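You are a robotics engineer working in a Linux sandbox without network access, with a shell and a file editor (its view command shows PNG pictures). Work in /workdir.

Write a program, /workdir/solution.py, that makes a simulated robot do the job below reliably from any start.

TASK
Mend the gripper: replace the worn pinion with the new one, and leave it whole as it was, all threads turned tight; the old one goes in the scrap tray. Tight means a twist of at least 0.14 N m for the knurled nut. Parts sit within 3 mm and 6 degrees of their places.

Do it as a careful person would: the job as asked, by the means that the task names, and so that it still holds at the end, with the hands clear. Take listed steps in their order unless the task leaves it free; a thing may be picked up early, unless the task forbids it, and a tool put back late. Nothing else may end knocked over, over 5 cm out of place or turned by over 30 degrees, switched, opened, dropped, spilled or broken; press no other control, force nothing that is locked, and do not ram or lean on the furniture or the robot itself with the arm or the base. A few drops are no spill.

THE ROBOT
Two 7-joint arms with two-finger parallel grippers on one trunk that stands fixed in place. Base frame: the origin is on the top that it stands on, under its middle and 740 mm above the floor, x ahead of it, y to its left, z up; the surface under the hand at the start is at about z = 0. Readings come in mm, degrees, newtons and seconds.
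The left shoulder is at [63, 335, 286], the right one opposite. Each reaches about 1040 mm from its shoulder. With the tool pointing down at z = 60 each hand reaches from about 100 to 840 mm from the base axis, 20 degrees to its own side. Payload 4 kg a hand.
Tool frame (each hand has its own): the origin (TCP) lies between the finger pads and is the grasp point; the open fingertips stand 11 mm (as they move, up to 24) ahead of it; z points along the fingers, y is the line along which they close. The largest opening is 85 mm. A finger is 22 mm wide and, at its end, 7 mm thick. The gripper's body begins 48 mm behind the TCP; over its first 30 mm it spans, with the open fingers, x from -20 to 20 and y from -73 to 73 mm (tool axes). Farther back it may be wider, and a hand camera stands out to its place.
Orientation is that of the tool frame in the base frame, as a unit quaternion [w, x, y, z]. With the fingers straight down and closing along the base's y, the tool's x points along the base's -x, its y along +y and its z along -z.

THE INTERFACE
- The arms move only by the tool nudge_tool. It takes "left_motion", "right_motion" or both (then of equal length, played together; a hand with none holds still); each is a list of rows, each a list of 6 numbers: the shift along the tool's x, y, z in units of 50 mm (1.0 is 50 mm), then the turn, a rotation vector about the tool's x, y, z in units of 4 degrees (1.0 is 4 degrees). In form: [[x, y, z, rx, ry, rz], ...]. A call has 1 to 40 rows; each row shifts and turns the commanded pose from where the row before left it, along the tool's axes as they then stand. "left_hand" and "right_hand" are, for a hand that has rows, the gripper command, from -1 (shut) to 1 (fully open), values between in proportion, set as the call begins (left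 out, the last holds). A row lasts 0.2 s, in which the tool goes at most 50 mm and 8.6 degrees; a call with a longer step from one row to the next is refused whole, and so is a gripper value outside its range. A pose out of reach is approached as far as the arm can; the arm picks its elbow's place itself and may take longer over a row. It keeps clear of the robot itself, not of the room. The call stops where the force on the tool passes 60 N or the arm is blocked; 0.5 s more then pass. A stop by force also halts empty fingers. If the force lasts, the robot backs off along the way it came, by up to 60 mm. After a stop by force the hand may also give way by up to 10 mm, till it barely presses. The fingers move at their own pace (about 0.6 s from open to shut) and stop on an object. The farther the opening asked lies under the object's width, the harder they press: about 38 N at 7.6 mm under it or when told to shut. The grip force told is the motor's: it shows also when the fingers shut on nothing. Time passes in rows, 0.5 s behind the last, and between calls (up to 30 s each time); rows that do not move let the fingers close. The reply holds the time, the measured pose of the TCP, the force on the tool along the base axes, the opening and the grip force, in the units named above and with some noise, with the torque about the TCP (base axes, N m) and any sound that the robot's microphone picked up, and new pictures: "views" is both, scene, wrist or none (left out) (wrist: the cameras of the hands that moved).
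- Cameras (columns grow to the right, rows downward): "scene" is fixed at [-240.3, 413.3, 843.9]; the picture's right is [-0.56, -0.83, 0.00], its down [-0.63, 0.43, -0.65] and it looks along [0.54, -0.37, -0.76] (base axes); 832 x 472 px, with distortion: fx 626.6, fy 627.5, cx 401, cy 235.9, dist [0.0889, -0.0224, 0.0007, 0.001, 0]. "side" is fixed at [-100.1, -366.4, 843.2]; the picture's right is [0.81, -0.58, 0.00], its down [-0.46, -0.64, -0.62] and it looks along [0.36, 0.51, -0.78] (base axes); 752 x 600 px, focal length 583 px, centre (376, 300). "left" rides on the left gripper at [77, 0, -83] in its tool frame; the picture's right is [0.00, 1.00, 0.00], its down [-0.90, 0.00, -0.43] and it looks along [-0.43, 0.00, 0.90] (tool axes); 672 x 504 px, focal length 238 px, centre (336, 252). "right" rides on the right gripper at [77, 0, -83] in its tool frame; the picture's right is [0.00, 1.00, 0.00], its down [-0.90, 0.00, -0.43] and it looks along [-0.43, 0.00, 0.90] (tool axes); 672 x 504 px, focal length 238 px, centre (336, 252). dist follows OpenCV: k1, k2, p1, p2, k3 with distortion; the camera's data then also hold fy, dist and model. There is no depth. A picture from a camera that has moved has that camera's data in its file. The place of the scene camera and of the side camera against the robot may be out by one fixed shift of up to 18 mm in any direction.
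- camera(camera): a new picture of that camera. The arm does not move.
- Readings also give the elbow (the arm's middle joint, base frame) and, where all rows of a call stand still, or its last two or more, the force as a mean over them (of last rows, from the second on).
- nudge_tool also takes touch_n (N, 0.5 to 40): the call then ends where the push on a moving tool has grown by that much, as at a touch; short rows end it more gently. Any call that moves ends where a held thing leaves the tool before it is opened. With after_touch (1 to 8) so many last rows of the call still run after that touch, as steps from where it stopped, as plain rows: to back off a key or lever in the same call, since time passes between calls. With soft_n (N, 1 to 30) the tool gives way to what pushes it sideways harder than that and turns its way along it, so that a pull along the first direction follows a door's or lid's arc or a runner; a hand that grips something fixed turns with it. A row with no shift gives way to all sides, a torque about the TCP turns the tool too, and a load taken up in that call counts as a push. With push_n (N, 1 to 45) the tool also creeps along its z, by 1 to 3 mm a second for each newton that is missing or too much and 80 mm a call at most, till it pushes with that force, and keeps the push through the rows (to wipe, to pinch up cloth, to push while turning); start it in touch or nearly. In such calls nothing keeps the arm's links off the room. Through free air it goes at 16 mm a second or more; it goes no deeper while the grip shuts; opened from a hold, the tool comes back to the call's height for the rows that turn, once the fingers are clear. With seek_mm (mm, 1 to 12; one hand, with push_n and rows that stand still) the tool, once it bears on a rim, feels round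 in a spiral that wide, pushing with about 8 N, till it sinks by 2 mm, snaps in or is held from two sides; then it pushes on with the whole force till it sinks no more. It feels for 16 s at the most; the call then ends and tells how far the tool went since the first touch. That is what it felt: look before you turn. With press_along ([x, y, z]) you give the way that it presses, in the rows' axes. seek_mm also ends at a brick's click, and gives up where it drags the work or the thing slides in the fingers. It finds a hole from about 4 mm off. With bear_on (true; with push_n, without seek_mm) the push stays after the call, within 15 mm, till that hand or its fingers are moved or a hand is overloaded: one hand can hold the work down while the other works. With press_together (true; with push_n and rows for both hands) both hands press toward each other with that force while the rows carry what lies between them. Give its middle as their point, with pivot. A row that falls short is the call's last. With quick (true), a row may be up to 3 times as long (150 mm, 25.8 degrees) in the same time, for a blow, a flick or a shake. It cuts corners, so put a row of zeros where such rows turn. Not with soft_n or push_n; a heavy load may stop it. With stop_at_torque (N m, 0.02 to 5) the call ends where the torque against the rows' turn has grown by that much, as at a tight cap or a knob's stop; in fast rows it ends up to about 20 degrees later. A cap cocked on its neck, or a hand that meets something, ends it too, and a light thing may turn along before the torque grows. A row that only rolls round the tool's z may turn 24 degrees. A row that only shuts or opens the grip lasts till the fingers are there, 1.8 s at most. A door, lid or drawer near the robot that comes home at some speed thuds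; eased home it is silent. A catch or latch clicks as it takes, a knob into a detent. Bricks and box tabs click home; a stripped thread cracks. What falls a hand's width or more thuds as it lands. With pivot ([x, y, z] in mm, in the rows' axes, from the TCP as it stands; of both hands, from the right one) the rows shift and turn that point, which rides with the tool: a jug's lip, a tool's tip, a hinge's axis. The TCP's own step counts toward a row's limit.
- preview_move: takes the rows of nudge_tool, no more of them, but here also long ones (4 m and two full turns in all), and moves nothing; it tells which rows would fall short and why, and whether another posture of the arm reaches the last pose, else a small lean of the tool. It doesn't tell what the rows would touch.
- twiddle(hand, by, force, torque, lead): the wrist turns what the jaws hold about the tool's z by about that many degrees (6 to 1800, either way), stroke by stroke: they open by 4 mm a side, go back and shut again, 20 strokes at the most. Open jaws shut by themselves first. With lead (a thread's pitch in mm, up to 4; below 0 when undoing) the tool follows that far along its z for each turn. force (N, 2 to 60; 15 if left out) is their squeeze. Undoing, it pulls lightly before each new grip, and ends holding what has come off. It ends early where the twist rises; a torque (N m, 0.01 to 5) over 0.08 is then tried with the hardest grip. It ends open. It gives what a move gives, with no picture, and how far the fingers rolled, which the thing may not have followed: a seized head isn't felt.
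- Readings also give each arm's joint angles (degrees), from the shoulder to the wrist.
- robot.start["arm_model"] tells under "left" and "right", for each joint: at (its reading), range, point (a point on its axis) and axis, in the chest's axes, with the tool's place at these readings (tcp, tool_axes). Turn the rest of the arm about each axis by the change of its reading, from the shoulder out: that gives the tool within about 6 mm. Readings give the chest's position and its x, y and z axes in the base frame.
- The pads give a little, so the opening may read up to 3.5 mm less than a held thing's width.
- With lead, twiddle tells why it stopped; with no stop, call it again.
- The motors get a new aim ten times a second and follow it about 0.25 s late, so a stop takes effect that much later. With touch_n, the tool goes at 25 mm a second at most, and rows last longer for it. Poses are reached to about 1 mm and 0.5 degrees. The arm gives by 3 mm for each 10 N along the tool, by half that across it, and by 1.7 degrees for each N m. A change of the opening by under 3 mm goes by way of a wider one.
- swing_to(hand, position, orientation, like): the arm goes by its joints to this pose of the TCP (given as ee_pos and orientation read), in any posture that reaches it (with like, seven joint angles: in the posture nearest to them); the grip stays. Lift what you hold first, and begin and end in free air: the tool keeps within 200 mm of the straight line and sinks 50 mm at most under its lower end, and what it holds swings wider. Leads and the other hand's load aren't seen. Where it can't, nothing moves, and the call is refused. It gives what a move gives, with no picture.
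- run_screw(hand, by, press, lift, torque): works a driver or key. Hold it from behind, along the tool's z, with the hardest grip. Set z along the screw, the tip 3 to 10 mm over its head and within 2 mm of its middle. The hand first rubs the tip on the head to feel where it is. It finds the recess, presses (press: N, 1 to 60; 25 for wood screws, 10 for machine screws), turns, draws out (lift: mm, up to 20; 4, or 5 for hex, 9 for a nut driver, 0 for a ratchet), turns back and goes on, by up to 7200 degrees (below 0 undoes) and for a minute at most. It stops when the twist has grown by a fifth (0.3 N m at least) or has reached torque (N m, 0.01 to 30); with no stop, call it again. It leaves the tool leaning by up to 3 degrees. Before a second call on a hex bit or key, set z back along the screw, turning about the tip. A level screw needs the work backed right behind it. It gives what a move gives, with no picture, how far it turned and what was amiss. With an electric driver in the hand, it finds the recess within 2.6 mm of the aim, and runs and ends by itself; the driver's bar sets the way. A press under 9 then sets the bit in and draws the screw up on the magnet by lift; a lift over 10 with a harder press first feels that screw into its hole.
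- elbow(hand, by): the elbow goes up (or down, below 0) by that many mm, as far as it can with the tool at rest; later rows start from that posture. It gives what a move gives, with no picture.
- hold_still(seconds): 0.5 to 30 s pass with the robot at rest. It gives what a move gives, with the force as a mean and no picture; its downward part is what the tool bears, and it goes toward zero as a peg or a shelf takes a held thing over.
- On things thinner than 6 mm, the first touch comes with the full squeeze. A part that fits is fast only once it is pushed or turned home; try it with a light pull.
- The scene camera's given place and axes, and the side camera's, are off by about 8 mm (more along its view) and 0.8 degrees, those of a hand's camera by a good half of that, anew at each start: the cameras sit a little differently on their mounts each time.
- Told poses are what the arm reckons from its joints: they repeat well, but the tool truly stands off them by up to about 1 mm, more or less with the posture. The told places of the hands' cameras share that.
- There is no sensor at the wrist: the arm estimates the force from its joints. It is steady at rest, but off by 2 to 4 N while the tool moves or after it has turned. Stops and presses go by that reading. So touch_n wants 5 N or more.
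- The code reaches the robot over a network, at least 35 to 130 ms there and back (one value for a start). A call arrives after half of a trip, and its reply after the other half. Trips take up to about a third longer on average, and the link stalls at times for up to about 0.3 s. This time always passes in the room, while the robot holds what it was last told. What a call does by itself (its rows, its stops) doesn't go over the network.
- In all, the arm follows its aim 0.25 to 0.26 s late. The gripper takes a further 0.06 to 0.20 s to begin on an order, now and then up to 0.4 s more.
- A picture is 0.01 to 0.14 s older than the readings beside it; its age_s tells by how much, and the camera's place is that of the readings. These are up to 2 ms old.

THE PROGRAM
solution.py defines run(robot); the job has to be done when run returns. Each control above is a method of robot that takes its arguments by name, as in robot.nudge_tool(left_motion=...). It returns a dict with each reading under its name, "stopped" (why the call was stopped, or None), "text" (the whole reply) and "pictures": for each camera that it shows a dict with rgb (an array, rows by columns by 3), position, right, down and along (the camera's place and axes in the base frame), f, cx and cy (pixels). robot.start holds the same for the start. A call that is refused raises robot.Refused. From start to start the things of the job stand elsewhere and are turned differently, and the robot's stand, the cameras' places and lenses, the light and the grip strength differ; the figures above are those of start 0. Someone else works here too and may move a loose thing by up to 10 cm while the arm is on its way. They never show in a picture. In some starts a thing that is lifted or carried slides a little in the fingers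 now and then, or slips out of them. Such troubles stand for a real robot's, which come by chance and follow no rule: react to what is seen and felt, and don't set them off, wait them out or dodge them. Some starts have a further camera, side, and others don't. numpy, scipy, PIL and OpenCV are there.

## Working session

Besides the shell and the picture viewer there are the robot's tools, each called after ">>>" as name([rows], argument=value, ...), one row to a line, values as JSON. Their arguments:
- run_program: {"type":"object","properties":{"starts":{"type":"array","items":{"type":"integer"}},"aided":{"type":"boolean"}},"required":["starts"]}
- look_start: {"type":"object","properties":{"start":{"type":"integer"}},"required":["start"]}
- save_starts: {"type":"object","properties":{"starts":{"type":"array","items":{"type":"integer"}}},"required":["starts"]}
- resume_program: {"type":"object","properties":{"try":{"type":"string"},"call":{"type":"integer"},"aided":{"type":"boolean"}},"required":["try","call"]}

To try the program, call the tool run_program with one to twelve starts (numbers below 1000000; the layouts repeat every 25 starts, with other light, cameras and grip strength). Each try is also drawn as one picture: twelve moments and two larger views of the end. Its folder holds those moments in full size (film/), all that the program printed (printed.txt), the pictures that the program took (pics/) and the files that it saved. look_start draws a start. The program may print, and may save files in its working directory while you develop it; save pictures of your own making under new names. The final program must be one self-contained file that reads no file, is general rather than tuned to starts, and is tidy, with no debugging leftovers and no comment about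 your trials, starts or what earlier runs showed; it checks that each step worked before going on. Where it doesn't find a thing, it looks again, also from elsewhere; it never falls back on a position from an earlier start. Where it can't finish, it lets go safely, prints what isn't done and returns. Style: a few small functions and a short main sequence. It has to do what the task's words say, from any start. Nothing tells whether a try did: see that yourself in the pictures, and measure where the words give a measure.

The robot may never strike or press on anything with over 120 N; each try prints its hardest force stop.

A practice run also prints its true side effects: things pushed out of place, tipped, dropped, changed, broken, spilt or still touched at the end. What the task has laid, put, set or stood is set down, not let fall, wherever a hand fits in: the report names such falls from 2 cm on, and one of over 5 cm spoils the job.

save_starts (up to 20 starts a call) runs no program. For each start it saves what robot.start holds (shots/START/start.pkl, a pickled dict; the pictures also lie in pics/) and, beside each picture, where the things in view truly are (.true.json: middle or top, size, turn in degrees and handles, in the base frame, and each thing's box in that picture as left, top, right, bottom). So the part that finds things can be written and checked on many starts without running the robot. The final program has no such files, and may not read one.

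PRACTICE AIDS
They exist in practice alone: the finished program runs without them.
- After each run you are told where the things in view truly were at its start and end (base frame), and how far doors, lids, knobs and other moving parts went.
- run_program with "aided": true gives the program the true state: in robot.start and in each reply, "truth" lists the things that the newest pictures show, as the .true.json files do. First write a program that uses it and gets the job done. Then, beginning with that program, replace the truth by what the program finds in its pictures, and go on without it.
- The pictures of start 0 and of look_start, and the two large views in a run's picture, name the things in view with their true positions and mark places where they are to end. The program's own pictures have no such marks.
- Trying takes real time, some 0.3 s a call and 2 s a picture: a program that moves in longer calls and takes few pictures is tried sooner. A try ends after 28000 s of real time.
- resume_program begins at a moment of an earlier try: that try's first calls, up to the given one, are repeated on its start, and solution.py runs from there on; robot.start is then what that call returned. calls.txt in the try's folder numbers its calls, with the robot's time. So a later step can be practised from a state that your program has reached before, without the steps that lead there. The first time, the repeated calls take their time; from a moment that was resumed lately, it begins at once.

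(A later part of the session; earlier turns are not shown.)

```bash
cd /workdir && cat src/a_base.py src/b_vision.py
```

```text
"""Mend the bench gripper: swap its worn pinion for the new one and screw it together again.

Lengths are in mm and angles in degrees, in the robot's base frame.
"""
import contextlib
import itertools
import math
from dataclasses import dataclass, field

import cv2
import numpy as np
from scipy import ndimage, optimize
from scipy.spatial.transform import Rotation

UP = np.array([0.0, 0.0, 1.0])
STILL = [0.0] * 6
YAWS = np.arange(0, 360, 15.0)


class Trouble(Exception):
    """The job cannot go on."""


class Mishap(Trouble):
    """A step did not work, but can be tried again."""


# ---------------------------------------------------------------- geometry

def turn(rotvec):
    return Rotation.from_rotvec(rotvec, degrees=True).as_matrix()


def heading(yaw):
    return np.array([np.cos(np.radians(yaw)), np.sin(np.radians(yaw)), 0.0])


def bearing_of(vector):
    return np.degrees(np.arctan2(vector[1], vector[0]))


def angle_between(a, b):
    return np.degrees(np.arctan2(np.linalg.norm(np.cross(a, b), axis=-1), np.sum(a * b, axis=-1)))


def wrap(angle, period=360.0):
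    return (angle + period / 2) % period - period / 2


def at_height(point, z):
    return np.array([point[0], point[1], z], float)


def apart(a, b):
    """Distance as seen from above."""
    return np.linalg.norm(np.asarray(a)[..., :2] - np.asarray(b)[..., :2], axis=-1)


# ---------------------------------------------------------------- pictures

MAT_RGB = np.array([62.0, 98.0, 78.0])
COLOURS = {  # hue, its spread, range of saturation, least value
    "mat": (145, 40, (0.17, 0.7), 15),
    "blue": (216, 20, (0.55, 1.0), 30),
    "red": (5, 14, (0.4, 1.0), 50),
    "gold": (44, 16, (0.45, 1.0), 45),
    "brown": (30, 16, (0.35, 1.0), 15),
    "grey": (0, 180, (0.0, 0.17), 50),
}


def sample(image, pixels, interpolation=cv2.INTER_LINEAR):
    """The image's values at pixels that are given as complex numbers: column + row * 1j."""
    pixels = np.atleast_2d(pixels).astype(np.complex64)
    return cv2.remap(np.asarray(image, np.float32), pixels.real.copy(), pixels.imag.copy(), interpolation)


def blurred(image, sigma):
    return cv2.GaussianBlur(np.asarray(image, np.float32), (0, 0), sigma)


class View:
    """A hand camera's picture, its colours balanced on the green mat."""

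    def __init__(self, picture, mount, gap):
        self.picture, self.mount = picture, mount
        self.rgb = picture["rgb"].astype(np.float32)
        rows, columns = np.indices(self.rgb.shape[:2])
        below, aside = rows - picture["cy"], abs(columns - picture["cx"]) - gap
        self.own = (below > 190) | ((below > 15) & (aside > -15) & (aside < 35 + 1.6 * below))  # the hand itself
        self.backdrop = np.zeros(rows.shape, bool)  # fixed things, against which grey tells nothing
        mat = self.coloured("mat")
        if mat.mean() > 0.02:
            self.rgb *= np.float32(MAT_RGB / np.median(self.rgb[mat], axis=0))

    def camera(self):
        """Place and axes of the camera, corrected for how it sits on its mount."""
        told = np.column_stack([self.picture[name] for name in ("right", "down", "along")])
        return self.picture["position"] + told @ self.mount[:3], told @ turn(self.mount[3:])

    def project(self, points):
        place, axes = self.camera()
        x, y, depth = np.moveaxis((points - place) @ axes, -1, 0)
        return (x + 1j * y) * self.picture["f"] / np.maximum(depth, 1e-3) + self.picture["cx"] + 1j * self.picture["cy"]

    def points_at(self, heights):
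        """Where the rays through every second pixel come down to each of these heights."""
        place, axes = self.camera()
        rows, columns = np.indices(self.own.shape)[:, ::2, ::2]
        rays = np.dstack([columns - self.picture["cx"], rows - self.picture["cy"], 0 * rows + self.picture["f"]]) @ axes.T
        return (place + rays * (z - place[2]) / np.minimum(rays[..., 2:], -1) for z in heights)

    def scale_at(self, point):
        """Pixels to the millimetre."""
        return self.picture["f"] / np.linalg.norm(point - self.camera()[0])

    def sample(self, image, points):
        return sample(image, self.project(points))

    def coloured(self, colour):
        hue, saturation, value = cv2.split(cv2.cvtColor(blurred(self.rgb, 0.8), cv2.COLOR_RGB2HSV))
        middle, spread, (palest, richest), darkest = COLOURS[colour]
        shade = (saturation >= palest) & (saturation <= richest) & (value > darkest)
        return (abs(wrap(hue - middle)) <= spread) & shade

    def things(self, colours):
        """Where anything but the hand shows one of these colours."""
        return np.any([self.coloured(colour) & ~(self.backdrop & (colour == "grey")) for colour in colours], axis=0) & ~self.own

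    def shows(self, colours, point):
        return self.sample(blurred(self.things(colours), 12 * self.scale_at(point)), point).item() > 0.04


class Edges:
    """The edges that a view shows round a point, as doubled directions of length near 1 where they are clear."""

    def __init__(self, view, point, radius, blurs):
        half = int(1.5 * radius * view.scale_at(point)) + 12
        self.view, self.corner = view, np.round(view.project(point)) - half * (1 + 1j)
        steps = np.arange(4 * half) / 2 + 0.25
        image = blurred(sample(np.log(view.rgb + 20), self.corner + steps + 1j * steps[:, None], cv2.INTER_CUBIC), 1.2)
        slope = cv2.Sobel(image, -1, 1, 0, scale=0.25) + 1j * cv2.Sobel(image, -1, 0, 1, scale=0.25)
        edges = (slope ** 2).sum(axis=2)
        edges /= cv2.dilate(abs(edges), np.ones((7, 7))) + 0.05 ** 2
        edges = np.dstack([edges.real, edges.imag])
        self.fields = {blur: blurred(edges, 2 * blur) * math.hypot(1, blur / 0.7) if blur else edges for blur in blurs}

    def match(self, points, tangents, blur):
        """For each model point, how well the picture shows an edge along its tangent (-1 to 1)."""
        pixels = self.view.project(points)
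        way = (self.view.project(points + 0.1 * tangents) - pixels) ** 2
        seen = sample(self.fields[blur], 2 * (pixels - self.corner) - (0.5 + 0.5j))
        return -(seen[..., 0] * way.real + seen[..., 1] * way.imag) / (abs(way) + 1e-12)


def blob_among(spots, views, colours, radius):
    """The spot that all views show best as a blob of these colours, or None."""
    strengths = []
    for view in views:
        mask, sigma = view.things(colours), radius * view.scale_at(spots.mean(axis=0))
        strengths.append(view.sample(blurred(mask, 0.5 * sigma) - blurred(mask, 1.5 * sigma), spots)[0])
    strength = np.mean(strengths, axis=0) + np.min(strengths, axis=0)
    note("blob", spots[strength.argmax()], strength.max())
    return spots[strength.argmax()] if strength.max() > 0.15 else None


# ---------------------------------------------------------------- shapes and their poses

@dataclass
class Fit:
    place: np.ndarray
    axes: np.ndarray
    match: float = 0.0  # share of the shape's edges that the pictures show

    def carry(self, points):
        """From the shape's own frame to the one that it is placed in."""
        return self.place + points @ self.axes.T

    @property
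    def tilt(self):
        return angle_between(self.axes[:, 2], UP)

    @property
    def yaw(self):
        return bearing_of(self.axes[:, 0])


def outline(radius, x0, x1, z):
    """Points and tangents round a circle that is drawn out from x0 to x1."""
    angles = np.linspace(0, 2 * np.pi, 4 * round(radius), endpoint=False) + 0.01
    points = [(radius * np.cos(a) + (x1 if np.cos(a) > 0 else x0), radius * np.sin(a), z) for a in angles]
    tangents = [(-np.sin(a), np.cos(a), 0) for a in angles]
    flanks = [(x, y, z) for x in np.arange(x0 + 1, x1, 2.0) for y in (-radius, radius)]
    return np.array(points + flanks), np.array(tangents + [(1, 0, 0)] * len(flanks))


class Shape:
    """A solid with its origin in the middle of its top face."""

    def __init__(self, prisms, rims):
        self.prisms = prisms  # radius, x from, x to, z from, z to
        self.rims = [outline(*rim) for rim in rims]  # the edges that pictures show well when it stands upright
        self.ends = [outline(r, x0, x1, z) for r, x0, x1, *heights in prisms for z in heights]
        self.hull = np.vstack([points[::3] for points, _ in self.ends or self.rims])

    def holds(self, points):
        x, y, z = np.moveaxis(points, -1, 0)
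        inside = np.zeros(x.shape, bool)
        for r, x0, x1, z0, z1 in self.prisms:
            inside |= (np.hypot(x - np.clip(x, x0, x1), y) < r - 0.1) & (z > z0 + 0.1) & (z < z1 - 0.1)
        return inside

    def edges(self, fit, eye):
        """Points and tangents, in the shape's own frame, of the edges that show from the eye in this pose."""
        eye, lines = (eye - fit.place) @ fit.axes, self.rims
        if fit.tilt > 30:
            aside = heading(bearing_of(eye) + 90)
            sides = np.array([side * r * aside + z * UP for r, x0, x1, z0, z1 in self.prisms if x0 == x1
                              for side in (-1, 1) for z in np.arange(z0 + 0.5, z1, 0.6)])
            lines = lines + self.ends + [(sides, np.tile(UP, (len(sides), 1)))]
        points, tangents = (np.vstack(part) for part in zip(*lines))
        rays = (eye - points) / np.linalg.norm(eye - points, axis=1, keepdims=True)
        shown = ~self.holds(points + rays * np.geomspace(1, 50, 16)[:, None, None]).any(axis=0)
        return points[shown], tangents[shown]

    def likeness(self, fit, views, masks):
        """The share of its silhouette that the views' masks fill, less twice what they show just outside it."""
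        filled = area = 0.0
        for view, mask in zip(views, masks):
            inside = np.zeros(mask.shape, np.float32)
            for (bottom, _), (top, _) in zip(self.ends[::2], self.ends[1::2]):
                pixels = np.round(view.project(fit.carry(np.vstack([bottom, top]))))
                cv2.fillConvexPoly(inside, cv2.convexHull(np.int32(np.c_[pixels.real, pixels.imag])), 1)
            outside = cv2.dilate(inside, np.ones((2 * int(6 * view.scale_at(fit.place)) + 1,) * 2)) - inside
            filled += inside[mask].sum() - 2 * outside[mask].sum()
            area += inside[~view.own].sum()
        return filled / max(area, 1)


def fit_shape(shape, views, guesses, shift, twist=(0, 0, 0), blurs=(1.5, 0), batches=6, merit=lambda fit: fit.match):
    """The pose near one of the guesses, within these shifts and twists, at which the shape's edges show best."""
    radius = np.linalg.norm(shape.hull, axis=1).max() + max(shift)
    pictures = [Edges(view, guesses[0].place, radius, blurs) for view in views]
    random, ranges = np.random.default_rng(0), np.array([*shift, *twist], float)

    def search(guess):
        edges = [shape.edges(guess, view.camera()[0]) for view in views]
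        steps = random.uniform(-1, 1, (batches, 400, 6)) * ranges
        for blur, spread in zip(np.repeat(blurs, 3), np.geomspace(0.12, 0.012, 3 * len(blurs))):
            matches = np.concatenate([matches_at(guess, batch, edges, blur) for batch in steps])
            best = steps.reshape(-1, 6)[np.argsort(-matches)[:20]]
            steps = (np.repeat(best, 20, axis=0) + random.normal(0, spread, (400, 6)) * ranges)[None]
        return Fit(guess.place + best[0, :3], turn(best[0, 3:]) @ guess.axes, matches.max())

    def matches_at(guess, steps, edges, blur):
        places, axes = guess.place + steps[:, None, :3], (turn(steps[:, 3:]) @ guess.axes).mT
        return np.hstack([picture.match(places + points @ axes, tangents @ axes, blur)
                          for picture, (points, tangents) in zip(pictures, edges)]).mean(axis=1)

    return max(map(search, guesses), key=merit)
```

```bash
cd /workdir && cat src/c_motion.py src/d_parts.py src/dev.py
```

```text
# ---------------------------------------------------------------- hands
# A pose is (x, y, z, yaw, pitch, roll). With all angles at 0 the fingers point down and close
# along y, and the camera stands toward -x. A positive pitch leans the wrist away from the camera.

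FINGERTIP = 23.0  # ahead of the TCP
CAMERA = np.array([77.0, 0.0, -83.0])  # in the tool frame
WRIST = 309.5  # behind the TCP
REACH = (258.0, 712.0)  # of the wrist from the shoulder
ROLL_RANGE = 125.0  # of the last joint, to either side


def pose_at(point, yaw, pitch=0.0):
    return np.array([*point, yaw, pitch, 0.0], float)


def raised(pose, by):
    return pose + [0, 0, by, 0, 0, 0]


def tool_axes(poses):
    return Rotation.from_euler("ZYX", np.asarray(poses)[..., 3:], degrees=True).as_matrix() * [-1, 1, -1]


def rows_between(a, b, step=35.0, spin=8.0):
    """Rows of nudge_tool for a straight move from pose a to pose b."""
    change = b - a
    if np.allclose(np.delete(change, 3), 0) and np.allclose(a[4:], 0):
        spin = max(spin, 23.0)
    count = int(np.ceil(max(np.linalg.norm(change[:3]) / step, np.abs(change[3:]).sum() / spin, 1)))
    poses = a + np.outer(np.arange(count + 1) / count, change)
    axes = tool_axes(poses)
    shifts = np.einsum("nij,ni->nj", axes[:-1], np.diff(np.round(poses[:, :3] - a[:3], 1), axis=0))
    turns = Rotation.from_matrix(axes[:-1].mT @ axes[1:]).as_rotvec(degrees=True)
    return np.hstack([shifts / 50, turns / 4]).tolist()


class Hand:
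    """One arm with its gripper and camera. `aim` is the commanded pose."""

    def __init__(self, robot, side):
        self.robot, self.side, self.reply = robot, side, robot.start
        self.outward = 1 if side == "left" else -1
        chest = np.array(robot.start["chest position"])
        self.base, self.shoulder = chest + np.array(robot.start["arm_model"][side]["point"][:2])
        self.mount = np.zeros(6)
        self.calibrated = False
        self.aim = self.pose()

    def read(self, name):
        return np.array(self.reply[f"{self.side}_{name}"])

    def pose(self):
        axes = Rotation.from_quat(np.roll(self.read("orientation"), -1)).as_matrix() * [-1, 1, -1]
        return self.unwound(np.r_[self.read("ee_pos"), Rotation.from_matrix(axes).as_euler("ZYX", degrees=True)])

    def easy_yaw(self, point):
        """The yaw at which the last joint is in the middle of its range."""
        return bearing_of(np.asarray(point)[:3] - self.base) - 180

    def unwound(self, pose):
        easy = self.easy_yaw(pose)
        return np.r_[pose[:3], easy + wrap(pose[3] - easy), pose[4:]]

    def within_reach(self, pose):
        stretch = np.linalg.norm(pose[:3] - WRIST * tool_axes(pose)[:, 2] - self.shoulder)
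        return REACH[0] < stretch < REACH[1] and abs(wrap(pose[3] - self.easy_yaw(pose))) <= ROLL_RANGE

    def can_follow(self, path):
        rows = [row for a, b in itertools.pairwise([self.aim, *path]) if not np.allclose(a, b)
                for row in rows_between(a, b, 400, 60)] or [STILL]
        return "fall short" not in self.robot.preview_move(**{f"{self.side}_motion": rows})["text"]

    def play(self, rows, gap=None, **options):
        """Run the rows; returns why they were stopped, or None."""
        if gap is not None:
            options[f"{self.side}_hand"] = float(np.clip(gap / 42.5 - 1, -1, 1))
        self.reply = self.robot.nudge_tool(**{f"{self.side}_motion": rows}, **options)
        stopped = self.reply["stopped"]
        if stopped:
            self.aim = self.pose()
        if stopped and "left the tool" in stopped:
            raise Mishap("it slipped out of the fingers")
        return stopped

    def move(self, path, gap=None, step=35.0):
        """Go through free air along these poses, pausing where the way up or down meets the way across."""
        rows, upright = [], None
        for a, b in itertools.pairwise([self.aim, *path]):
            if not np.allclose(a, b):
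                if rows and upright != (apart(a, b) < 1):
                    rows.append(STILL)
                rows += rows_between(a, b, step)
                upright = apart(a, b) < 1
        rows.append(STILL)
        stopped = any(self.play(rows[first:first + 40], gap) for first in range(0, len(rows), 40))
        if not stopped:
            self.aim = path[-1]
            self.settle(within=3)
        if stopped or np.abs(self.pose() - self.aim).max() > 5:
            self.aim = self.pose()
            raise Mishap(f"the {self.side} hand did not get where it was sent")

    def settle(self, within=0.35):
        """Make up for what the arm falls a little short of its aim."""
        if within < np.abs(self.pose() - self.aim).max() < 20:
            self.play(rows_between(self.pose(), self.aim) + [STILL])

    def feel_to(self, z, step=2.0, force=6.0):
        """Move straight up or down to z, or till the hand meets something; returns the height reached."""
        goal = raised(self.aim, z - self.aim[2])
        stopped = self.play(rows_between(self.aim, goal, max(step, abs(z - self.aim[2]) / 39)), touch_n=force)
        reached = self.read("ee_pos")[2]
        self.aim = raised(goal, reached - z) if stopped else goal
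        return reached

    def set_gap(self, gap):
        self.play([STILL], gap)
        return float(self.read("finger_gap"))

    def look(self):
        return View(self.robot.camera(camera=self.side)["pictures"][self.side], self.mount, self.read("finger_gap"))

    def raise_elbow(self):
        """The elbow wanders round the line from shoulder to wrist; bring it back to the top."""
        line = self.aim[:3] - WRIST * tool_axes(self.aim)[:, 2] - self.shoulder
        arm, top = (np.cross(line, np.cross(vector, line)) / (line @ line) for vector in (self.read("elbow") - self.shoulder, UP))
        top *= np.linalg.norm(arm) / np.linalg.norm(top)
        if angle_between(arm, top) > 20 + 0.3 * abs(self.aim[3] - self.easy_yaw(self.aim)):
            self.reply = self.robot.elbow(hand=self.side, by=float(top[2] - arm[2]))

    def is_flipped(self):
        """Whether a lean has bent the wrist through to its other side, where it cannot roll as planned."""
        twist, bend = self.read("joint angles")[4:6]
        return abs(twist) > 100 or bend < 0

    def swing_home(self):
        """From whatever posture, go high up to the arm's own side with the elbow up and the wrist unwound."""
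        self.move([raised(self.aim, max(0, 350 - self.aim[2]))])
        home = self.home()
        azimuth = -self.outward * (home[3] + 180)
        quaternion = np.roll(Rotation.from_matrix(tool_axes(home)).as_quat(), 1)
        self.reply = self.robot.swing_to(hand=self.side, position=home[:3].tolist(), orientation=quaternion.tolist(),
                                         like=[float(azimuth), 0, 0, 95, 0, 85, 0])
        self.aim = self.pose() if self.reply["stopped"] else home

    def home(self):
        point = at_height(self.base + [270, 130 * self.outward, 0], 360)
        return pose_at(point, self.easy_yaw(point))


# ---------------------------------------------------------------- the parts

@dataclass
class Kind:
    shape: Shape
    colours: tuple
    hold: float  # how far the fingertips reach down over it
    seat: float  # height of its top when fitted
    lead: float  # how far it slides on to get there
    rests: tuple  # the tilts at which it can lie on a flat surface
    proof: float = 0.55  # how well pictures of a fallen one must fit
    period: float = 0.0  # turn after which it fits again; 0 if it is round

    @property
    def width(self):
        return 2 * self.shape.prisms[0][0]

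    @property
    def height(self):
        return -self.shape.hull[:, 2].min()

    @property
    def radius(self):
        return max(apart(self.shape.hull, [0, 0]).max(), 14.0)

    @property
    def area(self):
        return max(np.pi * r * r + 2 * r * (x1 - x0) for r, x0, x1, *_ in self.shape.prisms)


STUD = 37.0  # from the axle
JAW = 38.3  # from the axle to the middle of a jaw's tip
TRAY = (130, 100, 16)
SLANT = 60.0  # of the hand against the housing, at which the fingers pass between the studs and the jaws
THREAD = 6.0  # turns, of 1 mm each, from tight till a nut is free
STROKE = 220.0  # how far the wrist turns a nut with one grip
TIGHTENING = 0.27  # N m; 0.14 counts as tight
NUT_SHAPE = Shape([(10.9, 0, 0, -12, 0), (6.9, 0, 0, -30, -12)], [(10.6, 0, 0, 0)])
BRIDGE_RIMS = [(14.8, 0, 0, -1), (17, -30, 30, -12), (17, -30, 30, -18), (3.6, -STUD, -STUD, -12), (3.6, STUD, STUD, -12)]
BRIDGE_SHAPE = Shape([(14.8, 0, 0, -12, -1), (17, -30, 30, -18, -12)], BRIDGE_RIMS)
BEARING_SHAPE = Shape([(11, 0, 0, -7, 0)], [(radius, 0, 0, z) for radius in (5.4, 8.7, 10.8) for z in (0, -7)])
PINION_SHAPE = Shape([(7.9, 0, 0, -12, -0.8), (13.5, 0, 0, -22, -12)],
                     [(7.9, 0, 0, -0.8), (3.6, 0, 0, -0.8), (3.6, 0, 0, -22)])
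LID_SHAPE = Shape(BRIDGE_SHAPE.prisms + [(10.6, x, x, 6, 18) for x in (-STUD, STUD)],  # the bridge with its nuts
                  BRIDGE_RIMS[:2] + [(10.6, x, x, 18) for x in (-STUD, STUD)])
NUT = Kind(NUT_SHAPE, ("grey",), hold=15, seat=88, lead=10, rests=(0, 78, 90, 180))
BRIDGE = Kind(BRIDGE_SHAPE, ("blue",), hold=9.5, seat=70, lead=15, rests=(0, 90, 101), period=180)
BEARING = Kind(BEARING_SHAPE, ("red", "grey"), hold=5.5, seat=55, lead=8, rests=(0, 90))
NEW_PINION = Kind(PINION_SHAPE, ("gold",), hold=9, seat=48, lead=30, rests=(0, 90, 116, 180), proof=0.33, period=30)
WORN_PINION = Kind(PINION_SHAPE, ("brown",), hold=9, seat=48, lead=30, rests=NEW_PINION.rests, proof=0.33)
HOUSING_BLOCKS = [  # half length along the studs, half length along the racks, least distance from the axle, top
    (55, 85, 0, 8), (14, 78, 0, 20), (46, 56, 0, 24), (29, 56, 0, 36),  # foot plate, clamps, body, racks
    (44, 7, 30, 52), (4, 4, 0, 56), (40, 3, 34, 68), (8, 48, 36, 78)]  # posts, axle, studs, jaws


@dataclass
class Handle:
    width: float  # between the fingers once it is gripped
    span: float  # what the open fingers have to pass
    core: np.ndarray  # points that the fingers should cover
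    yaws: np.ndarray


@dataclass
class Piece:
    name: str
    kind: Kind
    stud: int = 0  # which stud it goes on; 0 for the axle
    fit: Fit = None  # where it was last known to be
    seated: bool = False
    misses: list = field(default_factory=list)  # grasps that did not get it

    @property
    def hull(self):
        return self.fit.carry(self.kind.shape.hull)

    @property
    def middle(self):
        return self.fit.carry(-UP * self.kind.height / 2)

    def handles(self):
        """Ways to grip it: across its uppermost part, or end to end."""
        kind, fit = self.kind, self.fit
        sine, cosine, way = np.sin(np.radians(fit.tilt)), np.cos(np.radians(fit.tilt)), bearing_of(fit.axes[:, 2])
        radius, _, _, *ends = max(kind.shape.prisms, key=lambda prism: sine * prism[0] + max(cosine * z for z in prism[3:]))
        yaws = YAWS
        if sine > 0.17:
            yaws = way + np.array([0, 30, 150, 180, 210, 330])
        elif kind.period:
            yaws = np.unique([fit.yaw + (slant + np.arange(0, 360, kind.period)) % 360 for slant in (-SLANT, SLANT)])
        yield Handle(2 * radius, 2 * radius, fit.carry(np.outer(np.linspace(*ends, 7), UP)), yaws)
        if sine > 0.8:
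            along = (self.hull - self.middle) @ heading(way)
            core = self.middle + heading(way) * (along.max() + along.min()) / 2
            yield Handle(kind.height, np.ptp(along), core[None], way + np.array([90, 270]))


def tumbled(kind, middle, axes, tilts):
    """Poses, tilted every way, in which a piece may lie with its middle at this point."""
    turns = [axes @ turn(tilt * heading(way)) for tilt in tilts
             for way in np.linspace(0, 360, max(1, 2 * round(8 * np.sin(np.radians(tilt)))), endpoint=False)]
    return [Fit(middle + turned[:, 2] * kind.height / 2, turned) for turned in turns]


def tooth_yaw(views, place):
    """The direction of one of the twelve teeth of an upright new pinion."""
    angles = np.arange(0, 360, 2.5)
    ring = place - 12 * UP + np.array([[r * heading(a) for a in angles] for r in (10.5, 11.5, 12.5)])
    gold = sum(view.sample(view.rgb[..., 0] - view.rgb[..., 2], ring).sum(axis=0) for view in views)
    return np.angle(gold @ np.exp(12j * np.radians(angles)), deg=True) / 12


# ---------------------------------------------------------------- the bench from above

class Ground:
    """A map of where the mat lies bare, and of how high the things on it may be."""
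    CELL, CORNER, CELLS = 2.0, np.array([-160.0, -560.0]), (390, 620)
    CLUTTER, TALL, FAR = 32.0, 275.0, 440.0

    def __init__(self):
        self.points = np.dstack([np.indices(self.CELLS).transpose(1, 2, 0) * self.CELL + self.CORNER, np.zeros(self.CELLS)])
        self.bare = np.zeros(self.CELLS, bool)
        self.floor = np.zeros(self.CELLS, bool)  # where the mat or the tray has ever shown

    def learn(self, view):
        pixels, eye = view.project(self.points), view.camera()[0]
        plain = (apart(self.points, eye) < 0.3 * eye[2]) & (pixels.imag > 2) & (pixels.imag < 170)
        mat = ndimage.binary_opening(view.things(["mat"]))
        self.bare = (sample(mat, pixels) > 0.5) | (self.bare & ~plain)
        self.floor |= sample(mat | view.things(["red"]), pixels) > 0.5

    def cell(self, points):
        index = np.clip(np.round((np.asarray(points)[..., :2] - self.CORNER) / self.CELL), 0, np.array(self.CELLS) - 1)
        return tuple(np.moveaxis(index.astype(int), -1, 0))

    def bare_round(self, point, radius):
        """The share of a circle round the point that runs over bare mat."""
        return self.bare[self.cell(point + radius * np.array([heading(yaw) for yaw in YAWS]))].mean()

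    def off_limits(self):
        """Wide stretches without mat: the leaflet, what lies beyond the mat and what has not been seen."""
        covered = cv2.morphologyEx(np.uint8(~self.bare), cv2.MORPH_CLOSE, np.ones((5, 5)))
        wide = cv2.morphologyEx(covered, cv2.MORPH_OPEN, np.ones((81, 81)))
        wide = cv2.dilate(wide, np.ones((35, 35))) & cv2.morphologyEx(covered, cv2.MORPH_OPEN, np.ones((21, 21)))
        return (wide > 0) | (self.points[..., 0] > self.FAR)

    def heights(self):
        """What is off limits ahead is taken to slope up as the leaflet does, and to end in a wall."""
        rows, off_limits = np.arange(self.CELLS[0])[:, None], self.off_limits()
        depth = (rows - np.maximum.accumulate(np.where(off_limits & (self.points[..., 0] > 0), 0, rows))) * self.CELL
        depth = ndimage.maximum_filter(depth, (1, 25)) * off_limits
        covered = cv2.morphologyEx(np.uint8(~self.bare), cv2.MORPH_OPEN, np.ones((3, 3)))
        heights = np.maximum(np.minimum(2.5 * depth, self.TALL), covered * self.CLUTTER)
        heights[self.points[..., 0] > self.FAR + 110] = 900
        return heights

    def patches(self, view, colour, z, area):
        """Patches of a colour at this height, each with the doubt that it is a thing of this area alone on the mat."""
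        mask = view.sample(view.things([colour]), self.points + z * UP) > 0.5
        labels, _ = ndimage.label(ndimage.binary_closing(mask, iterations=2))
        misfits = np.abs(np.log(np.bincount(labels.ravel()) * self.CELL ** 2 / area))
        off_limits, found = self.off_limits(), []
        for label in np.flatnonzero(misfits[1:] < 1.8) + 1:
            points = self.points[labels == label]
            middle = points.mean(axis=0)
            if not off_limits[self.cell(middle)]:
                doubt = 100 * (1 - self.bare_round(middle, apart(points, middle).max() + 14) + max(0, misfits[label] - 0.6))
                along = np.linalg.svd(points - middle, full_matrices=False)[2][0]
                found.append((doubt, Fit(at_height(middle, z), turn(UP * bearing_of(along)))))
        return found


def hand_points(gap):
    """Points on the outside of the two fingers, and of the rest of the hand, in the tool frame."""
    fingers = [(x, side * (gap / 2 + out), z) for side in (-1, 1) for x in np.linspace(-11, 11, 5)
               for out, z in ((0, FINGERTIP), (8, FINGERTIP), (16, 0))]
    knuckles = [(x, y * min(gap / 2 + 20 + 0.45 * back, 73), -back) for back in (20, 35, 50, 62)
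                for x in np.array([-1, 1]) * min(0.5 * back + 2, 22) for y in (-1, -0.65, -0.3, 0.3, 0.65, 1)]
    body = [45 * heading(angle) - back * UP for angle in range(0, 360, 30) for back in (75, 92, 110, 130, 160, 200, 250, 310)]
    camera = [(x, y, -65) for x in (55, 78, 102) for y in (-30, -10, 10, 30)]
    return np.array(fingers, float), np.array(knuckles + body + camera, float)


# ======== development wrapper (not part of the final program) ========
import pickle as _pickle, time as _time, traceback as _tb
_trace = open('trace.txt', 'w')
_log = []
def note(*a):
    _trace.write('   # ' + ' '.join(str(np.round(x, 2).tolist()) if isinstance(x, (np.ndarray, float, np.floating)) else str(x) for x in a) + '\n'); _trace.flush()
class _Spy:
    def __init__(self, robot):
        self._r = robot; self.start = robot.start; self.Refused = robot.Refused; self._n = 0; self._t0 = _time.time(); self._late = False; self._seen = {}; self.last = robot.start; self.truth = []
    def __getattr__(self, name):
        f = getattr(self._r, name)
        def call(**k):
            self._n += 1
            if _time.time() - self._t0 > 3600 and not self._late:
                self._late = True; raise KeyError('WATCHDOG')
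            side = k.get('hand') or k.get('camera') or ('left' if 'left_motion' in k else 'right')
            try:
                r = f(**k)
            except self.Refused as e:
                _trace.write(f'{self._n} {name} REFUSED {e}\n'); raise
            opts = {a: (round(b, 2) if isinstance(b, float) else b) for a, b in k.items() if not a.endswith('motion') and a not in ('hand', 'camera', 'orientation', 'like')}
            s = f"{self._n} {name[:5]} {side[0]}{len(k.get(side + '_motion', []))} {opts or ''} "
            if name == 'preview_move':
                s += r['text'][:150].replace('\n', ' ')
            elif f'{side}_ee_pos' in r:
                self.last = r
                ax = Rotation.from_quat(np.roll(r[f'{side}_orientation'], -1)).as_matrix()
                e = Rotation.from_matrix(ax * [-1, 1, -1]).as_euler('ZYX', degrees=True)
                s += f"t{r['clock']} {r[side + '_ee_pos']} {np.round(e, 1).tolist()} F{r[side + '_force']} Mz{r[side + '_moment'][2]} g{r[side + '_finger_gap']}/{r[side + '_finger_force']} J{np.round(r[side + '_joint angles']).astype(int).tolist()}"
                if r.get('stopped'): s += ' STOP ' + r['stopped'][:110]
                s += ' '.join(' !' + l[:160] for l in r['text'].split('\n') if l and not l.startswith(('left', 'right', 'chest', 'clock', 'stopped', 'pic')))
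                for t in r.get('truth', []):
                    if 'centre' in t and t['name'] in ('pinion', 'worn pinion', 'ball bearing', 'bearing bridge', 'knurled nut') and r[side + '_finger_force'] > 4:
                        rel = ax.T @ (np.array(t['centre']) - r[side + '_ee_pos'])
                        if np.linalg.norm(rel - [0, 0, 22]) < 12: s += f" <{t['name']} rel{np.round(rel, 1).tolist()} tilt{t['tilt']}>"
            if r.get('truth'): self.truth = r['truth']
            _log.append((self._n, name, k, {a: b for a, b in r.items() if a != 'pictures'}, {c: {a: b for a, b in p.items() if a != 'rgb'} for c, p in r.get('pictures', {}).items()}))
            _trace.write(s.replace(', ', ',') + '\n'); _trace.flush()
            return r
        return call
_run = run
def run(robot):
    t0 = _time.time(); spy = _Spy(robot)
    try:
        (experiment if 'experiment' in globals() else _run)(spy)
    except Exception:
        print(_tb.format_exc()[-900:])
    import resource; print('real', round(_time.time() - t0), 'sim', spy.last['clock'], 'calls', spy._n, 'MB', resource.getrusage(resource.RUSAGE_SELF).ru_maxrss // 1024)
    _pickle.dump(_log, open('log.pkl', 'wb'))
_NAMES = {'first nut': 'knurled nut', 'second nut': 'knurled nut', 'nut': 'knurled nut', 'bridge': 'bearing bridge', 'bearing': 'ball bearing', 'worn pinion': 'worn pinion', 'new pinion': 'pinion'}
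def truth_of(bench, piece, fit):
    ts = [t for t in bench.robot.truth if t['name'] == _NAMES[piece.name] and 'centre' in t]
    if not ts: return ''
    t = min(ts, key=lambda t: apart(t['centre'], fit.place))
    return f"TRUE {t['centre']} yaw {t['yaw']} tilt {t['tilt']}"
def restore(robot, run, fitted=()):
    """Rebuild the bench's state for a resumed try."""
    import json, re
    robot.start = dict(robot.start)
    robot.start.setdefault('arm_model', {s: {'point': [[60, y * 330, -128.3], [63, y * 334.5, 0]]} for s, y in (('left', 1), ('right', -1))})
    bench = Bench(robot)
    line = [l for l in open(f'/workdir/runs/{run}/trace.txt') if '# calibration' in l][0]
    c = np.array(json.loads(line[line.index('['):line.index(']') + 1]))
    bench.hand.mount[:] = c[:6]; bench.hand.calibrated = True
    bench.housing = Fit(at_height(c[6:8], 0), turn(UP * c[8]))
    bench.hand.move([raised(bench.hand.aim, max(0, 325 - bench.hand.aim[2]))])
    things = {}
    for l in LOOKOUTS[:3]:
        bench.look_out(*l)
        for t in robot.truth:
            if 'centre' in t: things[t['name'], tuple(np.round(np.array(t['centre'][:2]) / 8))] = t
    kinds = {'nut': NUT, 'bridge': BRIDGE, 'bearing': BEARING, 'worn pinion': WORN_PINION, 'new pinion': NEW_PINION}
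    for name, kind in kinds.items():
        for (n, _), t in things.items():
            if n == _NAMES[name]:
                fit = Fit(np.array(t['centre']) + UP * kind.height / 2, turn(UP * (t['yaw'] + 90)))
                bench.pieces.append(Piece(name, kind, (-1, 1)[len(bench.pieces) % 2] * (kind is NUT), fit, t['centre'][2] > 30))
    return bench
def true_place(bench, piece, near):
    ts = [t for t in bench.robot.truth if t['name'] == _NAMES[piece.name] and 'centre' in t]
    return min(ts, key=lambda t: apart(t['centre'], near)) if ts else None
```

```bash
cd /workdir && cat src/e_bench.py
```

```text
# ---------------------------------------------------------------- getting about

PITCHES = (0, -10, 10, -20, 20, -30, 30, 40, 50, 58)
PITCH_RANGE = (-32.0, 60.0)  # beyond it, the camera or the hand's body comes too near the mat
STEADY = 11.0  # the tilt from which a piece still settles upright
PLAY = 11.0  # how much wider than a loose piece the fingers open
LOOK_GAP = 70.0
TRUNK_FOOT = 115.0  # height of the trunk's foot with its bracket
LOOKOUTS = [  # hand, x, y, turn of the wrist, pitch
    ("right", 300, -170, 0, 0), ("right", 250, 30, 0, 0), ("right", 230, 230, 0, 20), ("right", 220, -100, -80, 0),
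    ("right", 200, 130, 0, -15), ("right", 350, 100, 0, 0), ("right", 330, -300, 0, 0),
    ("left", 330, 440, 0, 0), ("left", 300, 200, 0, 0), ("left", 180, 60, 0, 0)]


class Bench:
    """The two hands, and what is known of the things in front of them."""

    def __init__(self, robot):
        self.robot = robot
        self.hands = {side: Hand(robot, side) for side in ("right", "left")}
        self.hand = self.hands["right"]
        self.ground = Ground()
        self.views = []  # the last few pictures
        self.housing = None  # its x runs through the studs, its y along the racks
        self.upset = False  # whether a mishap may have shifted the racks
        self.pieces = []
        self.load = None  # the piece in the hand
        self.grip = None  # its pose in the tool frame
        self.width = 0.0  # and its width between the fingers

    def lookalikes(self, piece):
        """The middles of other pieces that share its shape or a colour with it."""
        return [other.middle for other in self.pieces if other is not piece and other.fit and
                (other.kind.shape is piece.kind.shape or set(other.kind.colours) & set(piece.kind.colours))]

    def look(self):
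        view = self.hand.look()
        fixed = np.maximum(self.heights() * (self.relief() > 0), 18 * ~self.ground.floor)
        fixed = ndimage.maximum_filter(self.with_arms(fixed), 4)
        hits = [fixed[self.ground.cell(points)] > points[..., 2] for points in view.points_at(np.r_[1:120:8, 120:240:20])]
        view.backdrop = cv2.resize(np.uint8(np.any(hits, axis=0)), view.own.shape[::-1]) > 0
        self.views = self.views[-3:] + [view]
        return view

    def look_out(self, side, x, y, roll, pitch):
        """Add a picture from high up to the map; returns it in a list that is empty if the hand cannot get there."""
        self.use(self.hands[side])
        if not self.travel(pose_at((x, y, 325), self.hand.easy_yaw((x, y, 0)) + roll, pitch), LOOK_GAP):
            return []
        self.ground.learn(self.look())
        return self.views[-1:]

    def relief(self):
        """How high the housing and the trunk's foot with its bracket stand on each cell of the map."""
        points, heights = self.ground.points, np.zeros(Ground.CELLS)
        if self.housing is not None:
            x, y, _ = np.abs((points - self.housing.place) @ self.housing.axes).transpose(2, 0, 1)
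            for half_x, half_y, inner, top in HOUSING_BLOCKS:
                heights[(x < half_x) & (y < half_y) & (np.hypot(x, y) >= inner)] = top
        heights[(apart(points, [0, 0]) < 54) | ((points[..., 0] < 78) & (abs(points[..., 1]) < 30))] = TRUNK_FOOT
        return heights

    def heights(self, without=None):
        """How high anything may stand on each cell of the map."""
        points, heights, relief = self.ground.points, self.ground.heights(), self.relief()
        if without is not None and without.fit is not None:
            heights[(apart(points, without.middle) < without.kind.radius + 14) & (heights <= Ground.CLUTTER)] = 0
        heights = np.where(relief > 0, relief, heights)
        for piece in self.pieces:
            if piece.fit is not None and piece is not without and piece is not self.load:
                under = apart(points, piece.middle) < piece.kind.radius
                heights[under] = np.maximum(heights[under], piece.hull[:, 2].max())
        return ndimage.maximum_filter(heights, 3)

    def with_arms(self, heights):
        bases = np.any([apart(self.ground.points, hand.base) < 54 for hand in self.hands.values()], axis=0)
        return np.where(bases, 400, heights)

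    def standing_at(self, points, heights):
        """How high things stand at these points, of which the low ones pass under the trunk's bracket."""
        found = heights[self.ground.cell(points)]
        return np.where((found >= TRUNK_FOOT) & (points[..., 2] < 45) & (abs(apart(points, [0, 0]) - 74) < 20), 0, found)

    def beside_trunk(self, pose, gap):
        """The pose, drawn away from the trunk till the fingers can rise past its bracket."""
        fingers, trunk = hand_points(gap)[0] @ tool_axes(pose).T, ndimage.maximum_filter(self.relief(), 7) == TRUNK_FOOT
        while pose[2] < TRUNK_FOOT and trunk[self.ground.cell(pose[:3] + fingers)].any():
            pose = pose + np.r_[4 * heading(bearing_of(pose)), 0, 0, 0]
        return pose

    def overlaps(self, poses, gap, heights):
        """For each pose, how far the fingers with their load, and the rest of the hand, dip into what is there."""
        fingers, rest = hand_points(gap)
        if self.load:
            fingers = np.vstack([fingers, self.grip.carry(self.load.kind.shape.hull)])
        places = [poses[:, None, :3] + points @ tool_axes(poses).mT for points in (fingers, rest)]
        return [self.standing_at(points, heights) - points[..., 2] for points in places]

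    def path_over(self, stops, gap, heights):
        """Poses along straight legs through the stops, each raised above what stands on or near the way."""
        legs = []
        for a, b in itertools.pairwise(stops):
            count = np.clip(np.ceil(max(apart(a, b) / 34, np.abs(b - a)[3:].sum() / 15.8)), 1, 32 // (len(stops) - 1))
            legs.append(np.linspace(a, b, 3 * int(count), endpoint=False))
        poses = np.vstack([*legs, stops[-1]])
        needed = poses[:, 2] + np.hstack(self.overlaps(poses, gap, heights)).max(axis=1) + 12
        z = np.maximum(poses[:, 2], ndimage.maximum_filter1d(needed, 9))
        poses[:, 2] = np.minimum(np.maximum.accumulate(z), np.maximum.accumulate(z[::-1])[::-1])
        return [*poses[::3], stops[-1]]

    def travel(self, goal, gap=None, hover=0.0):
        """Go over whatever is in the way to `hover` above the goal; False if the arm cannot."""
        hand, heights = self.hand, np.maximum(self.heights(), Ground.CLUTTER - 6)
        if hand.is_flipped() and not self.load:
            hand.swing_home()
        goal = hand.unwound(goal)
        width = gap or hand.read("finger_gap")
        start, end = self.beside_trunk(hand.aim, width), self.beside_trunk(raised(goal, hover), width)
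        middle = (start + end) / 2
        detours = [[], [(260, np.clip(middle[1], -120, 180), middle[2])], [(230, 50, 250)]]
        stops = [[start, *(pose_at(point, hand.easy_yaw(point)) for point in detour), end] for detour in detours]
        paths = [[start, *self.path_over(way, width, heights), raised(goal, hover)] for way in stops]
        for path in sorted(paths, key=lambda path: np.abs(np.diff([hand.aim, *path], axis=0)).sum()):
            if hand.can_follow(path + [goal]):
                hand.move(path, gap)
                hand.raise_elbow()
                if hover:
                    hand.settle()
                return True
        return False

    def ranked(self, hand, poses, gap, costs=0.0, target=None):
        """Those of the poses that the hand can take, the easiest first."""
        poses = np.array(poses).reshape(-1, 6)
        fingers, rest = self.overlaps(poses, gap, self.with_arms(self.heights(without=target)))
        strains = [0.02 * abs(wrap(pose[3] - hand.easy_yaw(pose))) + 0.5 * abs(pose[4]) for pose in poses]
        costs = costs + np.maximum(fingers, 0).mean(axis=1) + 0.1 * np.maximum(rest.max(axis=1) + 40, 0) + strains
        clear = (fingers.max(axis=1) <= Ground.CLUTTER + 1) & (rest.max(axis=1) < -5)
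        return [poses[index] for index in np.argsort(costs) if clear[index] and hand.within_reach(poses[index])]

    def reach(self, poses, gap=None, hover=0.0, **preferences):
        """Bring the hand to `hover` above the easiest of these poses; returns that pose, or None."""
        poses = self.ranked(self.hand, poses, gap or self.hand.read("finger_gap"), **preferences)
        for index in np.unique(np.geomspace(1, len(poses), 24).astype(int)) - 1 if poses else ():
            if self.travel(poses[index], gap, hover):
                return self.hand.unwound(poses[index])
        return None

    def hands_for(self, point):
        """The hands in the order in which they suit for taking something there; the right one is preferred."""
        poses = np.array([pose_at(at_height(point, max(point[2], 45)), yaw, pitch) for yaw in YAWS for pitch in PITCHES])
        poses[:, :3] -= FINGERTIP * tool_axes(poses)[:, :, 2]
        leans = {hand: min([abs(pose[4]) for pose in self.ranked(hand, poses, 30)], default=99) for hand in self.hands.values()}
        return sorted(leans, key=lambda hand: leans[hand] - 15 * (hand.side == "right") - 10 * (hand is self.hand))

    def use(self, hand):
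        """Work with this hand from now on; the other one gets out of its way."""
        if hand is not self.hand:
            if not self.travel(self.hand.home()):
                raise Trouble("an arm cannot get out of the other one's way")
            self.hand = hand
            if not hand.calibrated and all(piece.seated for piece in self.pieces if piece.kind is NUT):
                calibrate(self, self.housing)


# ---------------------------------------------------------------- finding things

def survey(bench):
    """Bring both arms into a known posture, map the bench and measure where the housing stands."""
    waiting = [bench.hands["left"], bench.hands["right"]]
    for hand in waiting * 2:
        with contextlib.suppress(bench.robot.Refused):
            if hand in waiting:
                hand.swing_home()
                waiting.remove(hand)
    if waiting:
        raise Trouble("the arms cannot be brought into their working posture")
    views = []
    for lookout in [lookout for lookout in LOOKOUTS if lookout[0] == "right"]:
        views += bench.look_out(*lookout)
        guesses = [(doubt + 0.3 * apart(guess.place, view.camera()[0]), guess) for view in views if len(views) >= 3
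                   for doubt, guess in bench.ground.patches(view, "blue", BRIDGE.seat - 8, BRIDGE.area)]
        for _, guess in sorted(guesses, key=lambda pair: pair[0])[:2]:
            bench.housing = calibrate(bench, guess)
            if bench.housing:
                bench.ground, bench.views = Ground(), views
                for view in views:
                    bench.ground.learn(view)
                return
    raise Trouble("the gripper to be mended was not found")


def calibrate(bench, guess):
    """Look at the bridge and its nuts from all round, to learn how the camera sits; returns the housing's pose or None."""
    hand, sightings = bench.hand, []
    marks = np.array([(-STUD, 0, 18), (STUD, 0, 18), (0, 0, -1)])
    rings = [Shape([], [(radius, 0, 0, 0)]) for radius in (10.6, 10.6, 14.8)]
    lid = Fit(at_height(guess.place, BRIDGE.seat), guess.axes)
    for back, aside, z, roll in [(20, 0, 240, 0), (40, 45, 175, 55), (0, 0, 135, 110), (50, -25, 135, 45),
                                 (0, 0, 135, -10), (30, -45, 175, -60), (0, 0, 135, -110), (40, 0, 135, -70)]:
        yaw = hand.easy_yaw(lid.place) + roll
        pose = pose_at(at_height(lid.place, z) + turn(UP * yaw) @ [back, aside, 0], yaw)
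        if not hand.within_reach(pose) or not bench.travel(pose, 85):
            continue
        view = hand.look()
        seen = fit_shape(LID_SHAPE, [view], [lid], (20, 20, 15), (0, 0, 7), blurs=(4, 1.5, 0))
        note("lid", seen.place, seen.yaw, seen.match)
        if seen.match > 0.25:
            fits = [fit_shape(ring, [view], [Fit(mark, np.eye(3))], (1.5, 1.5, 0), blurs=(0,), batches=1)
                    for ring, mark in zip(rings, seen.carry(marks))]
            sightings.append((view, view.project(np.array([fit.place for fit in fits]))))
            lid = Fit(at_height(seen.place, BRIDGE.seat), seen.axes) if len(sightings) == 1 else lid
        elif not sightings:
            break

    def errors(unknown):
        hand.mount[:] = unknown[:6]
        points = Fit(at_height(unknown[6:8], BRIDGE.seat), turn(UP * unknown[8])).carry(marks)
        misses = np.concatenate([view.project(points) - pixels for view, pixels in sightings])
        return np.r_[misses.real, misses.imag, unknown[:3] / 20, unknown[3:6] / 2]

    if len(sightings) >= 4:
        best = optimize.least_squares(errors, np.r_[np.zeros(6), lid.place[:2], lid.yaw], loss="soft_l1", f_scale=0.5).x
        note("calibration", best, np.median(np.abs(errors(best))), np.abs(errors(best)).max())
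        if np.median(np.abs(errors(best))) < 0.7:
            hand.calibrated = True
            return Fit(at_height(best[6:8], 0), turn(UP * best[8]))
    hand.mount[:] = 0
    return None


def look_at(bench, point, views):
    """Add a close picture of the point to these views, from a side that differs from theirs."""
    offsets = np.array([(0, 0, 55), (55, 0, 70), (30, 70, 70), (30, -70, 70)])  # of the point in the tool frame
    poses = np.array([pose_at(point, yaw, pitch) for _ in offsets for yaw in YAWS for pitch in (0, -15, 15, 30)])
    axes, offsets, heights = tool_axes(poses), np.repeat(offsets, len(poses) // len(offsets), axis=0), bench.heights()
    poses[:, :3] -= np.einsum("nij,nj->ni", axes, offsets)
    poses[:, 2] += np.clip(bench.overlaps(poses, LOOK_GAP, heights)[0].max(axis=1) + 14, 0, 80)
    rays = poses[:, :3] + axes @ CAMERA - point
    sight = point + np.linspace(0.2, 1, 17)[:, None, None] * rays
    hidden = (ndimage.maximum_filter(heights, 7)[bench.ground.cell(sight)] > np.maximum(sight[..., 2], Ground.CLUTTER)).any(axis=0)
    costs = 25 * hidden + 0.04 * apart(offsets, [0, 0]) + 0.3 * np.maximum(angle_between(rays, UP) - 32, 0)
    for view in views:
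        costs += 0.4 * np.maximum(48 - angle_between(rays, view.camera()[0] - point), 0)
    if bench.reach(poses, LOOK_GAP, costs=costs) is not None:
        views.append(bench.look())


def fit_fallen(kind, views, middle, axes):
    """The pose of a piece that lies flat in one of its ways or, if that fits clearly better, leans on something; or None."""
    fits, masks = [], [view.things(kind.colours) for view in views]

    def merit(fit):
        return fit.match + 0.5 * kind.shape.likeness(fit, views, masks)

    for tilts, lean in ((kind.rests, 0), (np.arange(0, max(45, *kind.rests) + 1, 22.5), 13)):
        fit = fit_shape(kind.shape, views, tumbled(kind, middle, axes, tilts), (7, 7, 8), (lean, lean, 13), (3, 1.5), 2, merit)
        for size in (6, 2):
            refined = fit_shape(kind.shape, views, [fit] * 3, (size,) * 3, np.array([lean, lean, 13]) * size / 6, (1.5, 1), 3, merit)
            fit = max(fit, refined, key=merit)
        fits.append(fit)
        note("fallen", fit.place, fit.axes[:, 2], fit.match, merit(fit))
    fit = fits[int(merit(fits[1]) > merit(fits[0]) + 0.03)]
    if merit(fit) > kind.proof:
        return fit if fit.tilt > 7 else Fit(fit.place, turn(UP * fit.yaw), fit.match)
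    return None


def measure(bench, piece, guess, views):
    """Look closely at a place, adding the pictures to these views; returns the pose of the piece there, or None."""
    kind, colours, upright = piece.kind, piece.kind.colours, turn(UP * guess.yaw)
    twist = (0, 0, 12 * (kind is BRIDGE))
    bench.use(bench.hands_for(guess.place)[0])
    for _ in range(2):
        look_at(bench, guess.place, views)
    if len(views) < 2:
        return None
    fit = fit_shape(kind.shape, views, [guess], (9, 9, 9), twist)
    note("upright", piece.name, fit.place, fit.tilt, fit.match)
    if fit.match > 0.38 and fit.tilt < 1:
        return fit
    for _ in range(2):
        if sum(view.shows(colours, guess.place) for view in views) == 1:  # something hides it from one side
            look_at(bench, guess.place, views)
    views[:] = [view for view in views if view.shows(colours, guess.place)]
    spots = at_height(guess.place, 0) + np.mgrid[-30:31:2.5, -30:31:2.5, 3:100:2.5].reshape(3, -1).T
    spots = spots[spots[:, 2] < ndimage.maximum_filter(bench.relief(), 15)[bench.ground.cell(spots)] + kind.radius + 18]
    for middle in bench.lookalikes(piece):
        spots = spots[apart(spots, middle) > 16]
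    blob = blob_among(spots, views, colours, kind.radius) if len(views) >= 2 else None
    if blob is None:
        return None
    fit = fit_shape(kind.shape, views, [Fit(blob + UP * kind.height / 2, upright)], (7, 7, 15), twist, batches=10)
    if fit.match > 0.38:
        return fit
    look_at(bench, blob, views)
    return fit_fallen(kind, views, blob, upright)


def guesses_for(bench, piece):
    """Places where the piece may be: where it last was, then where its colour shows from ever more lookouts."""
    kind, last, found = piece.kind, piece.fit, []
    near = (last or bench.housing).place
    lookouts = sorted(LOOKOUTS, key=lambda lookout: apart(lookout[1:3], near) + 400 * (lookout[0] == "left"))
    others = [other.middle for other in bench.pieces if other is not piece and other.fit is not None]
    tried = [near] if last else []
    if last:
        yield last
    for patience, lookout in zip(itertools.count(125, 5), [None, *lookouts, "again"]):
        if lookout == "again":
            patience, tried = 250, []
        for view in bench.views if lookout in (None, "again") else bench.look_out(*lookout):
            found += [(doubt + (min(apart(patch.place, near), 200) * 0.4 if last else 0), patch) for colour in kind.colours
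                      for doubt, patch in bench.ground.patches(view, colour, 0.7 * kind.height, kind.area)]
        heights = bench.with_arms(bench.heights(without=piece))
        for doubt, patch in sorted(found, key=lambda pair: pair[0]):
            new = all(apart(patch.place, place) > 18 for place in tried + others)
            if doubt < patience and new and bench.standing_at(patch.place, heights) < TRUNK_FOOT:
                note("guess", piece.name, patch.place, doubt)
                tried.append(patch.place)
                yield Fit(at_height(patch.place, kind.height), patch.axes)


def is_plausible(bench, piece, fit, views):
    """Whether this pose rests on the mat or the housing and is not a lookalike's; a bearing must show its red seal."""
    hull, middle = fit.carry(piece.kind.shape.hull), fit.carry(-UP * piece.kind.height / 2)
    borne = -5 < hull[:, 2].min() < (100 if bench.relief()[bench.ground.cell(hull)].any() else 10)
    alone = all(apart(middle, other) > 12 for other in bench.lookalikes(piece))
    return borne and alone and (piece.kind is not BEARING or any(view.shows(["red"], middle) for view in views))


def locate(bench, piece):
    """Find a piece and measure its pose."""
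    for guess in itertools.islice(guesses_for(bench, piece), 16):
        views = []
        fit = measure(bench, piece, guess, views)
        note("locate", piece.name, guess.place, (fit or guess).place, (fit or guess).yaw, (fit or guess).tilt, fit and fit.match, truth_of(bench, piece, fit or guess))
        if fit and is_plausible(bench, piece, fit, views):
            if piece.kind is NEW_PINION and fit.tilt < 1:
                fit.axes = turn(UP * tooth_yaw(views, fit.place))
            piece.fit = fit
            bottom = piece.hull[:, 2].min()
            fit.place[2] -= bottom if abs(bottom) < 2 else 0  # it lies on the mat
            return
    raise Trouble(f"the {piece.name} was not found")


def seen_at(bench, piece, fit, within):
    """Whether a new picture shows the piece upright within so many millimetres of this pose."""
    seen = fit_shape(piece.kind.shape, [bench.look()], [fit], (within + 2, within + 2, 0), (0, 0, 3), batches=2)
    note("seen_at", piece.name, fit.place, seen.place - fit.place, seen.match, truth_of(bench, piece, fit))
    return seen.match > 0.25 and apart(seen.place, fit.place) < within


def find_tray(bench):
    for lookout in sorted(LOOKOUTS, key=lambda lookout: (lookout[0] == "left", lookout[2] > 0, -lookout[2])):
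        for view in bench.look_out(*lookout):
            for doubt, patch in sorted(bench.ground.patches(view, "red", TRAY[2] / 2, TRAY[0] * TRAY[1]), key=lambda pair: pair[0]):
                note("tray", patch.place, patch.yaw, doubt)
                if doubt < 60:
                    return patch
    raise Trouble("the scrap tray was not found")
```

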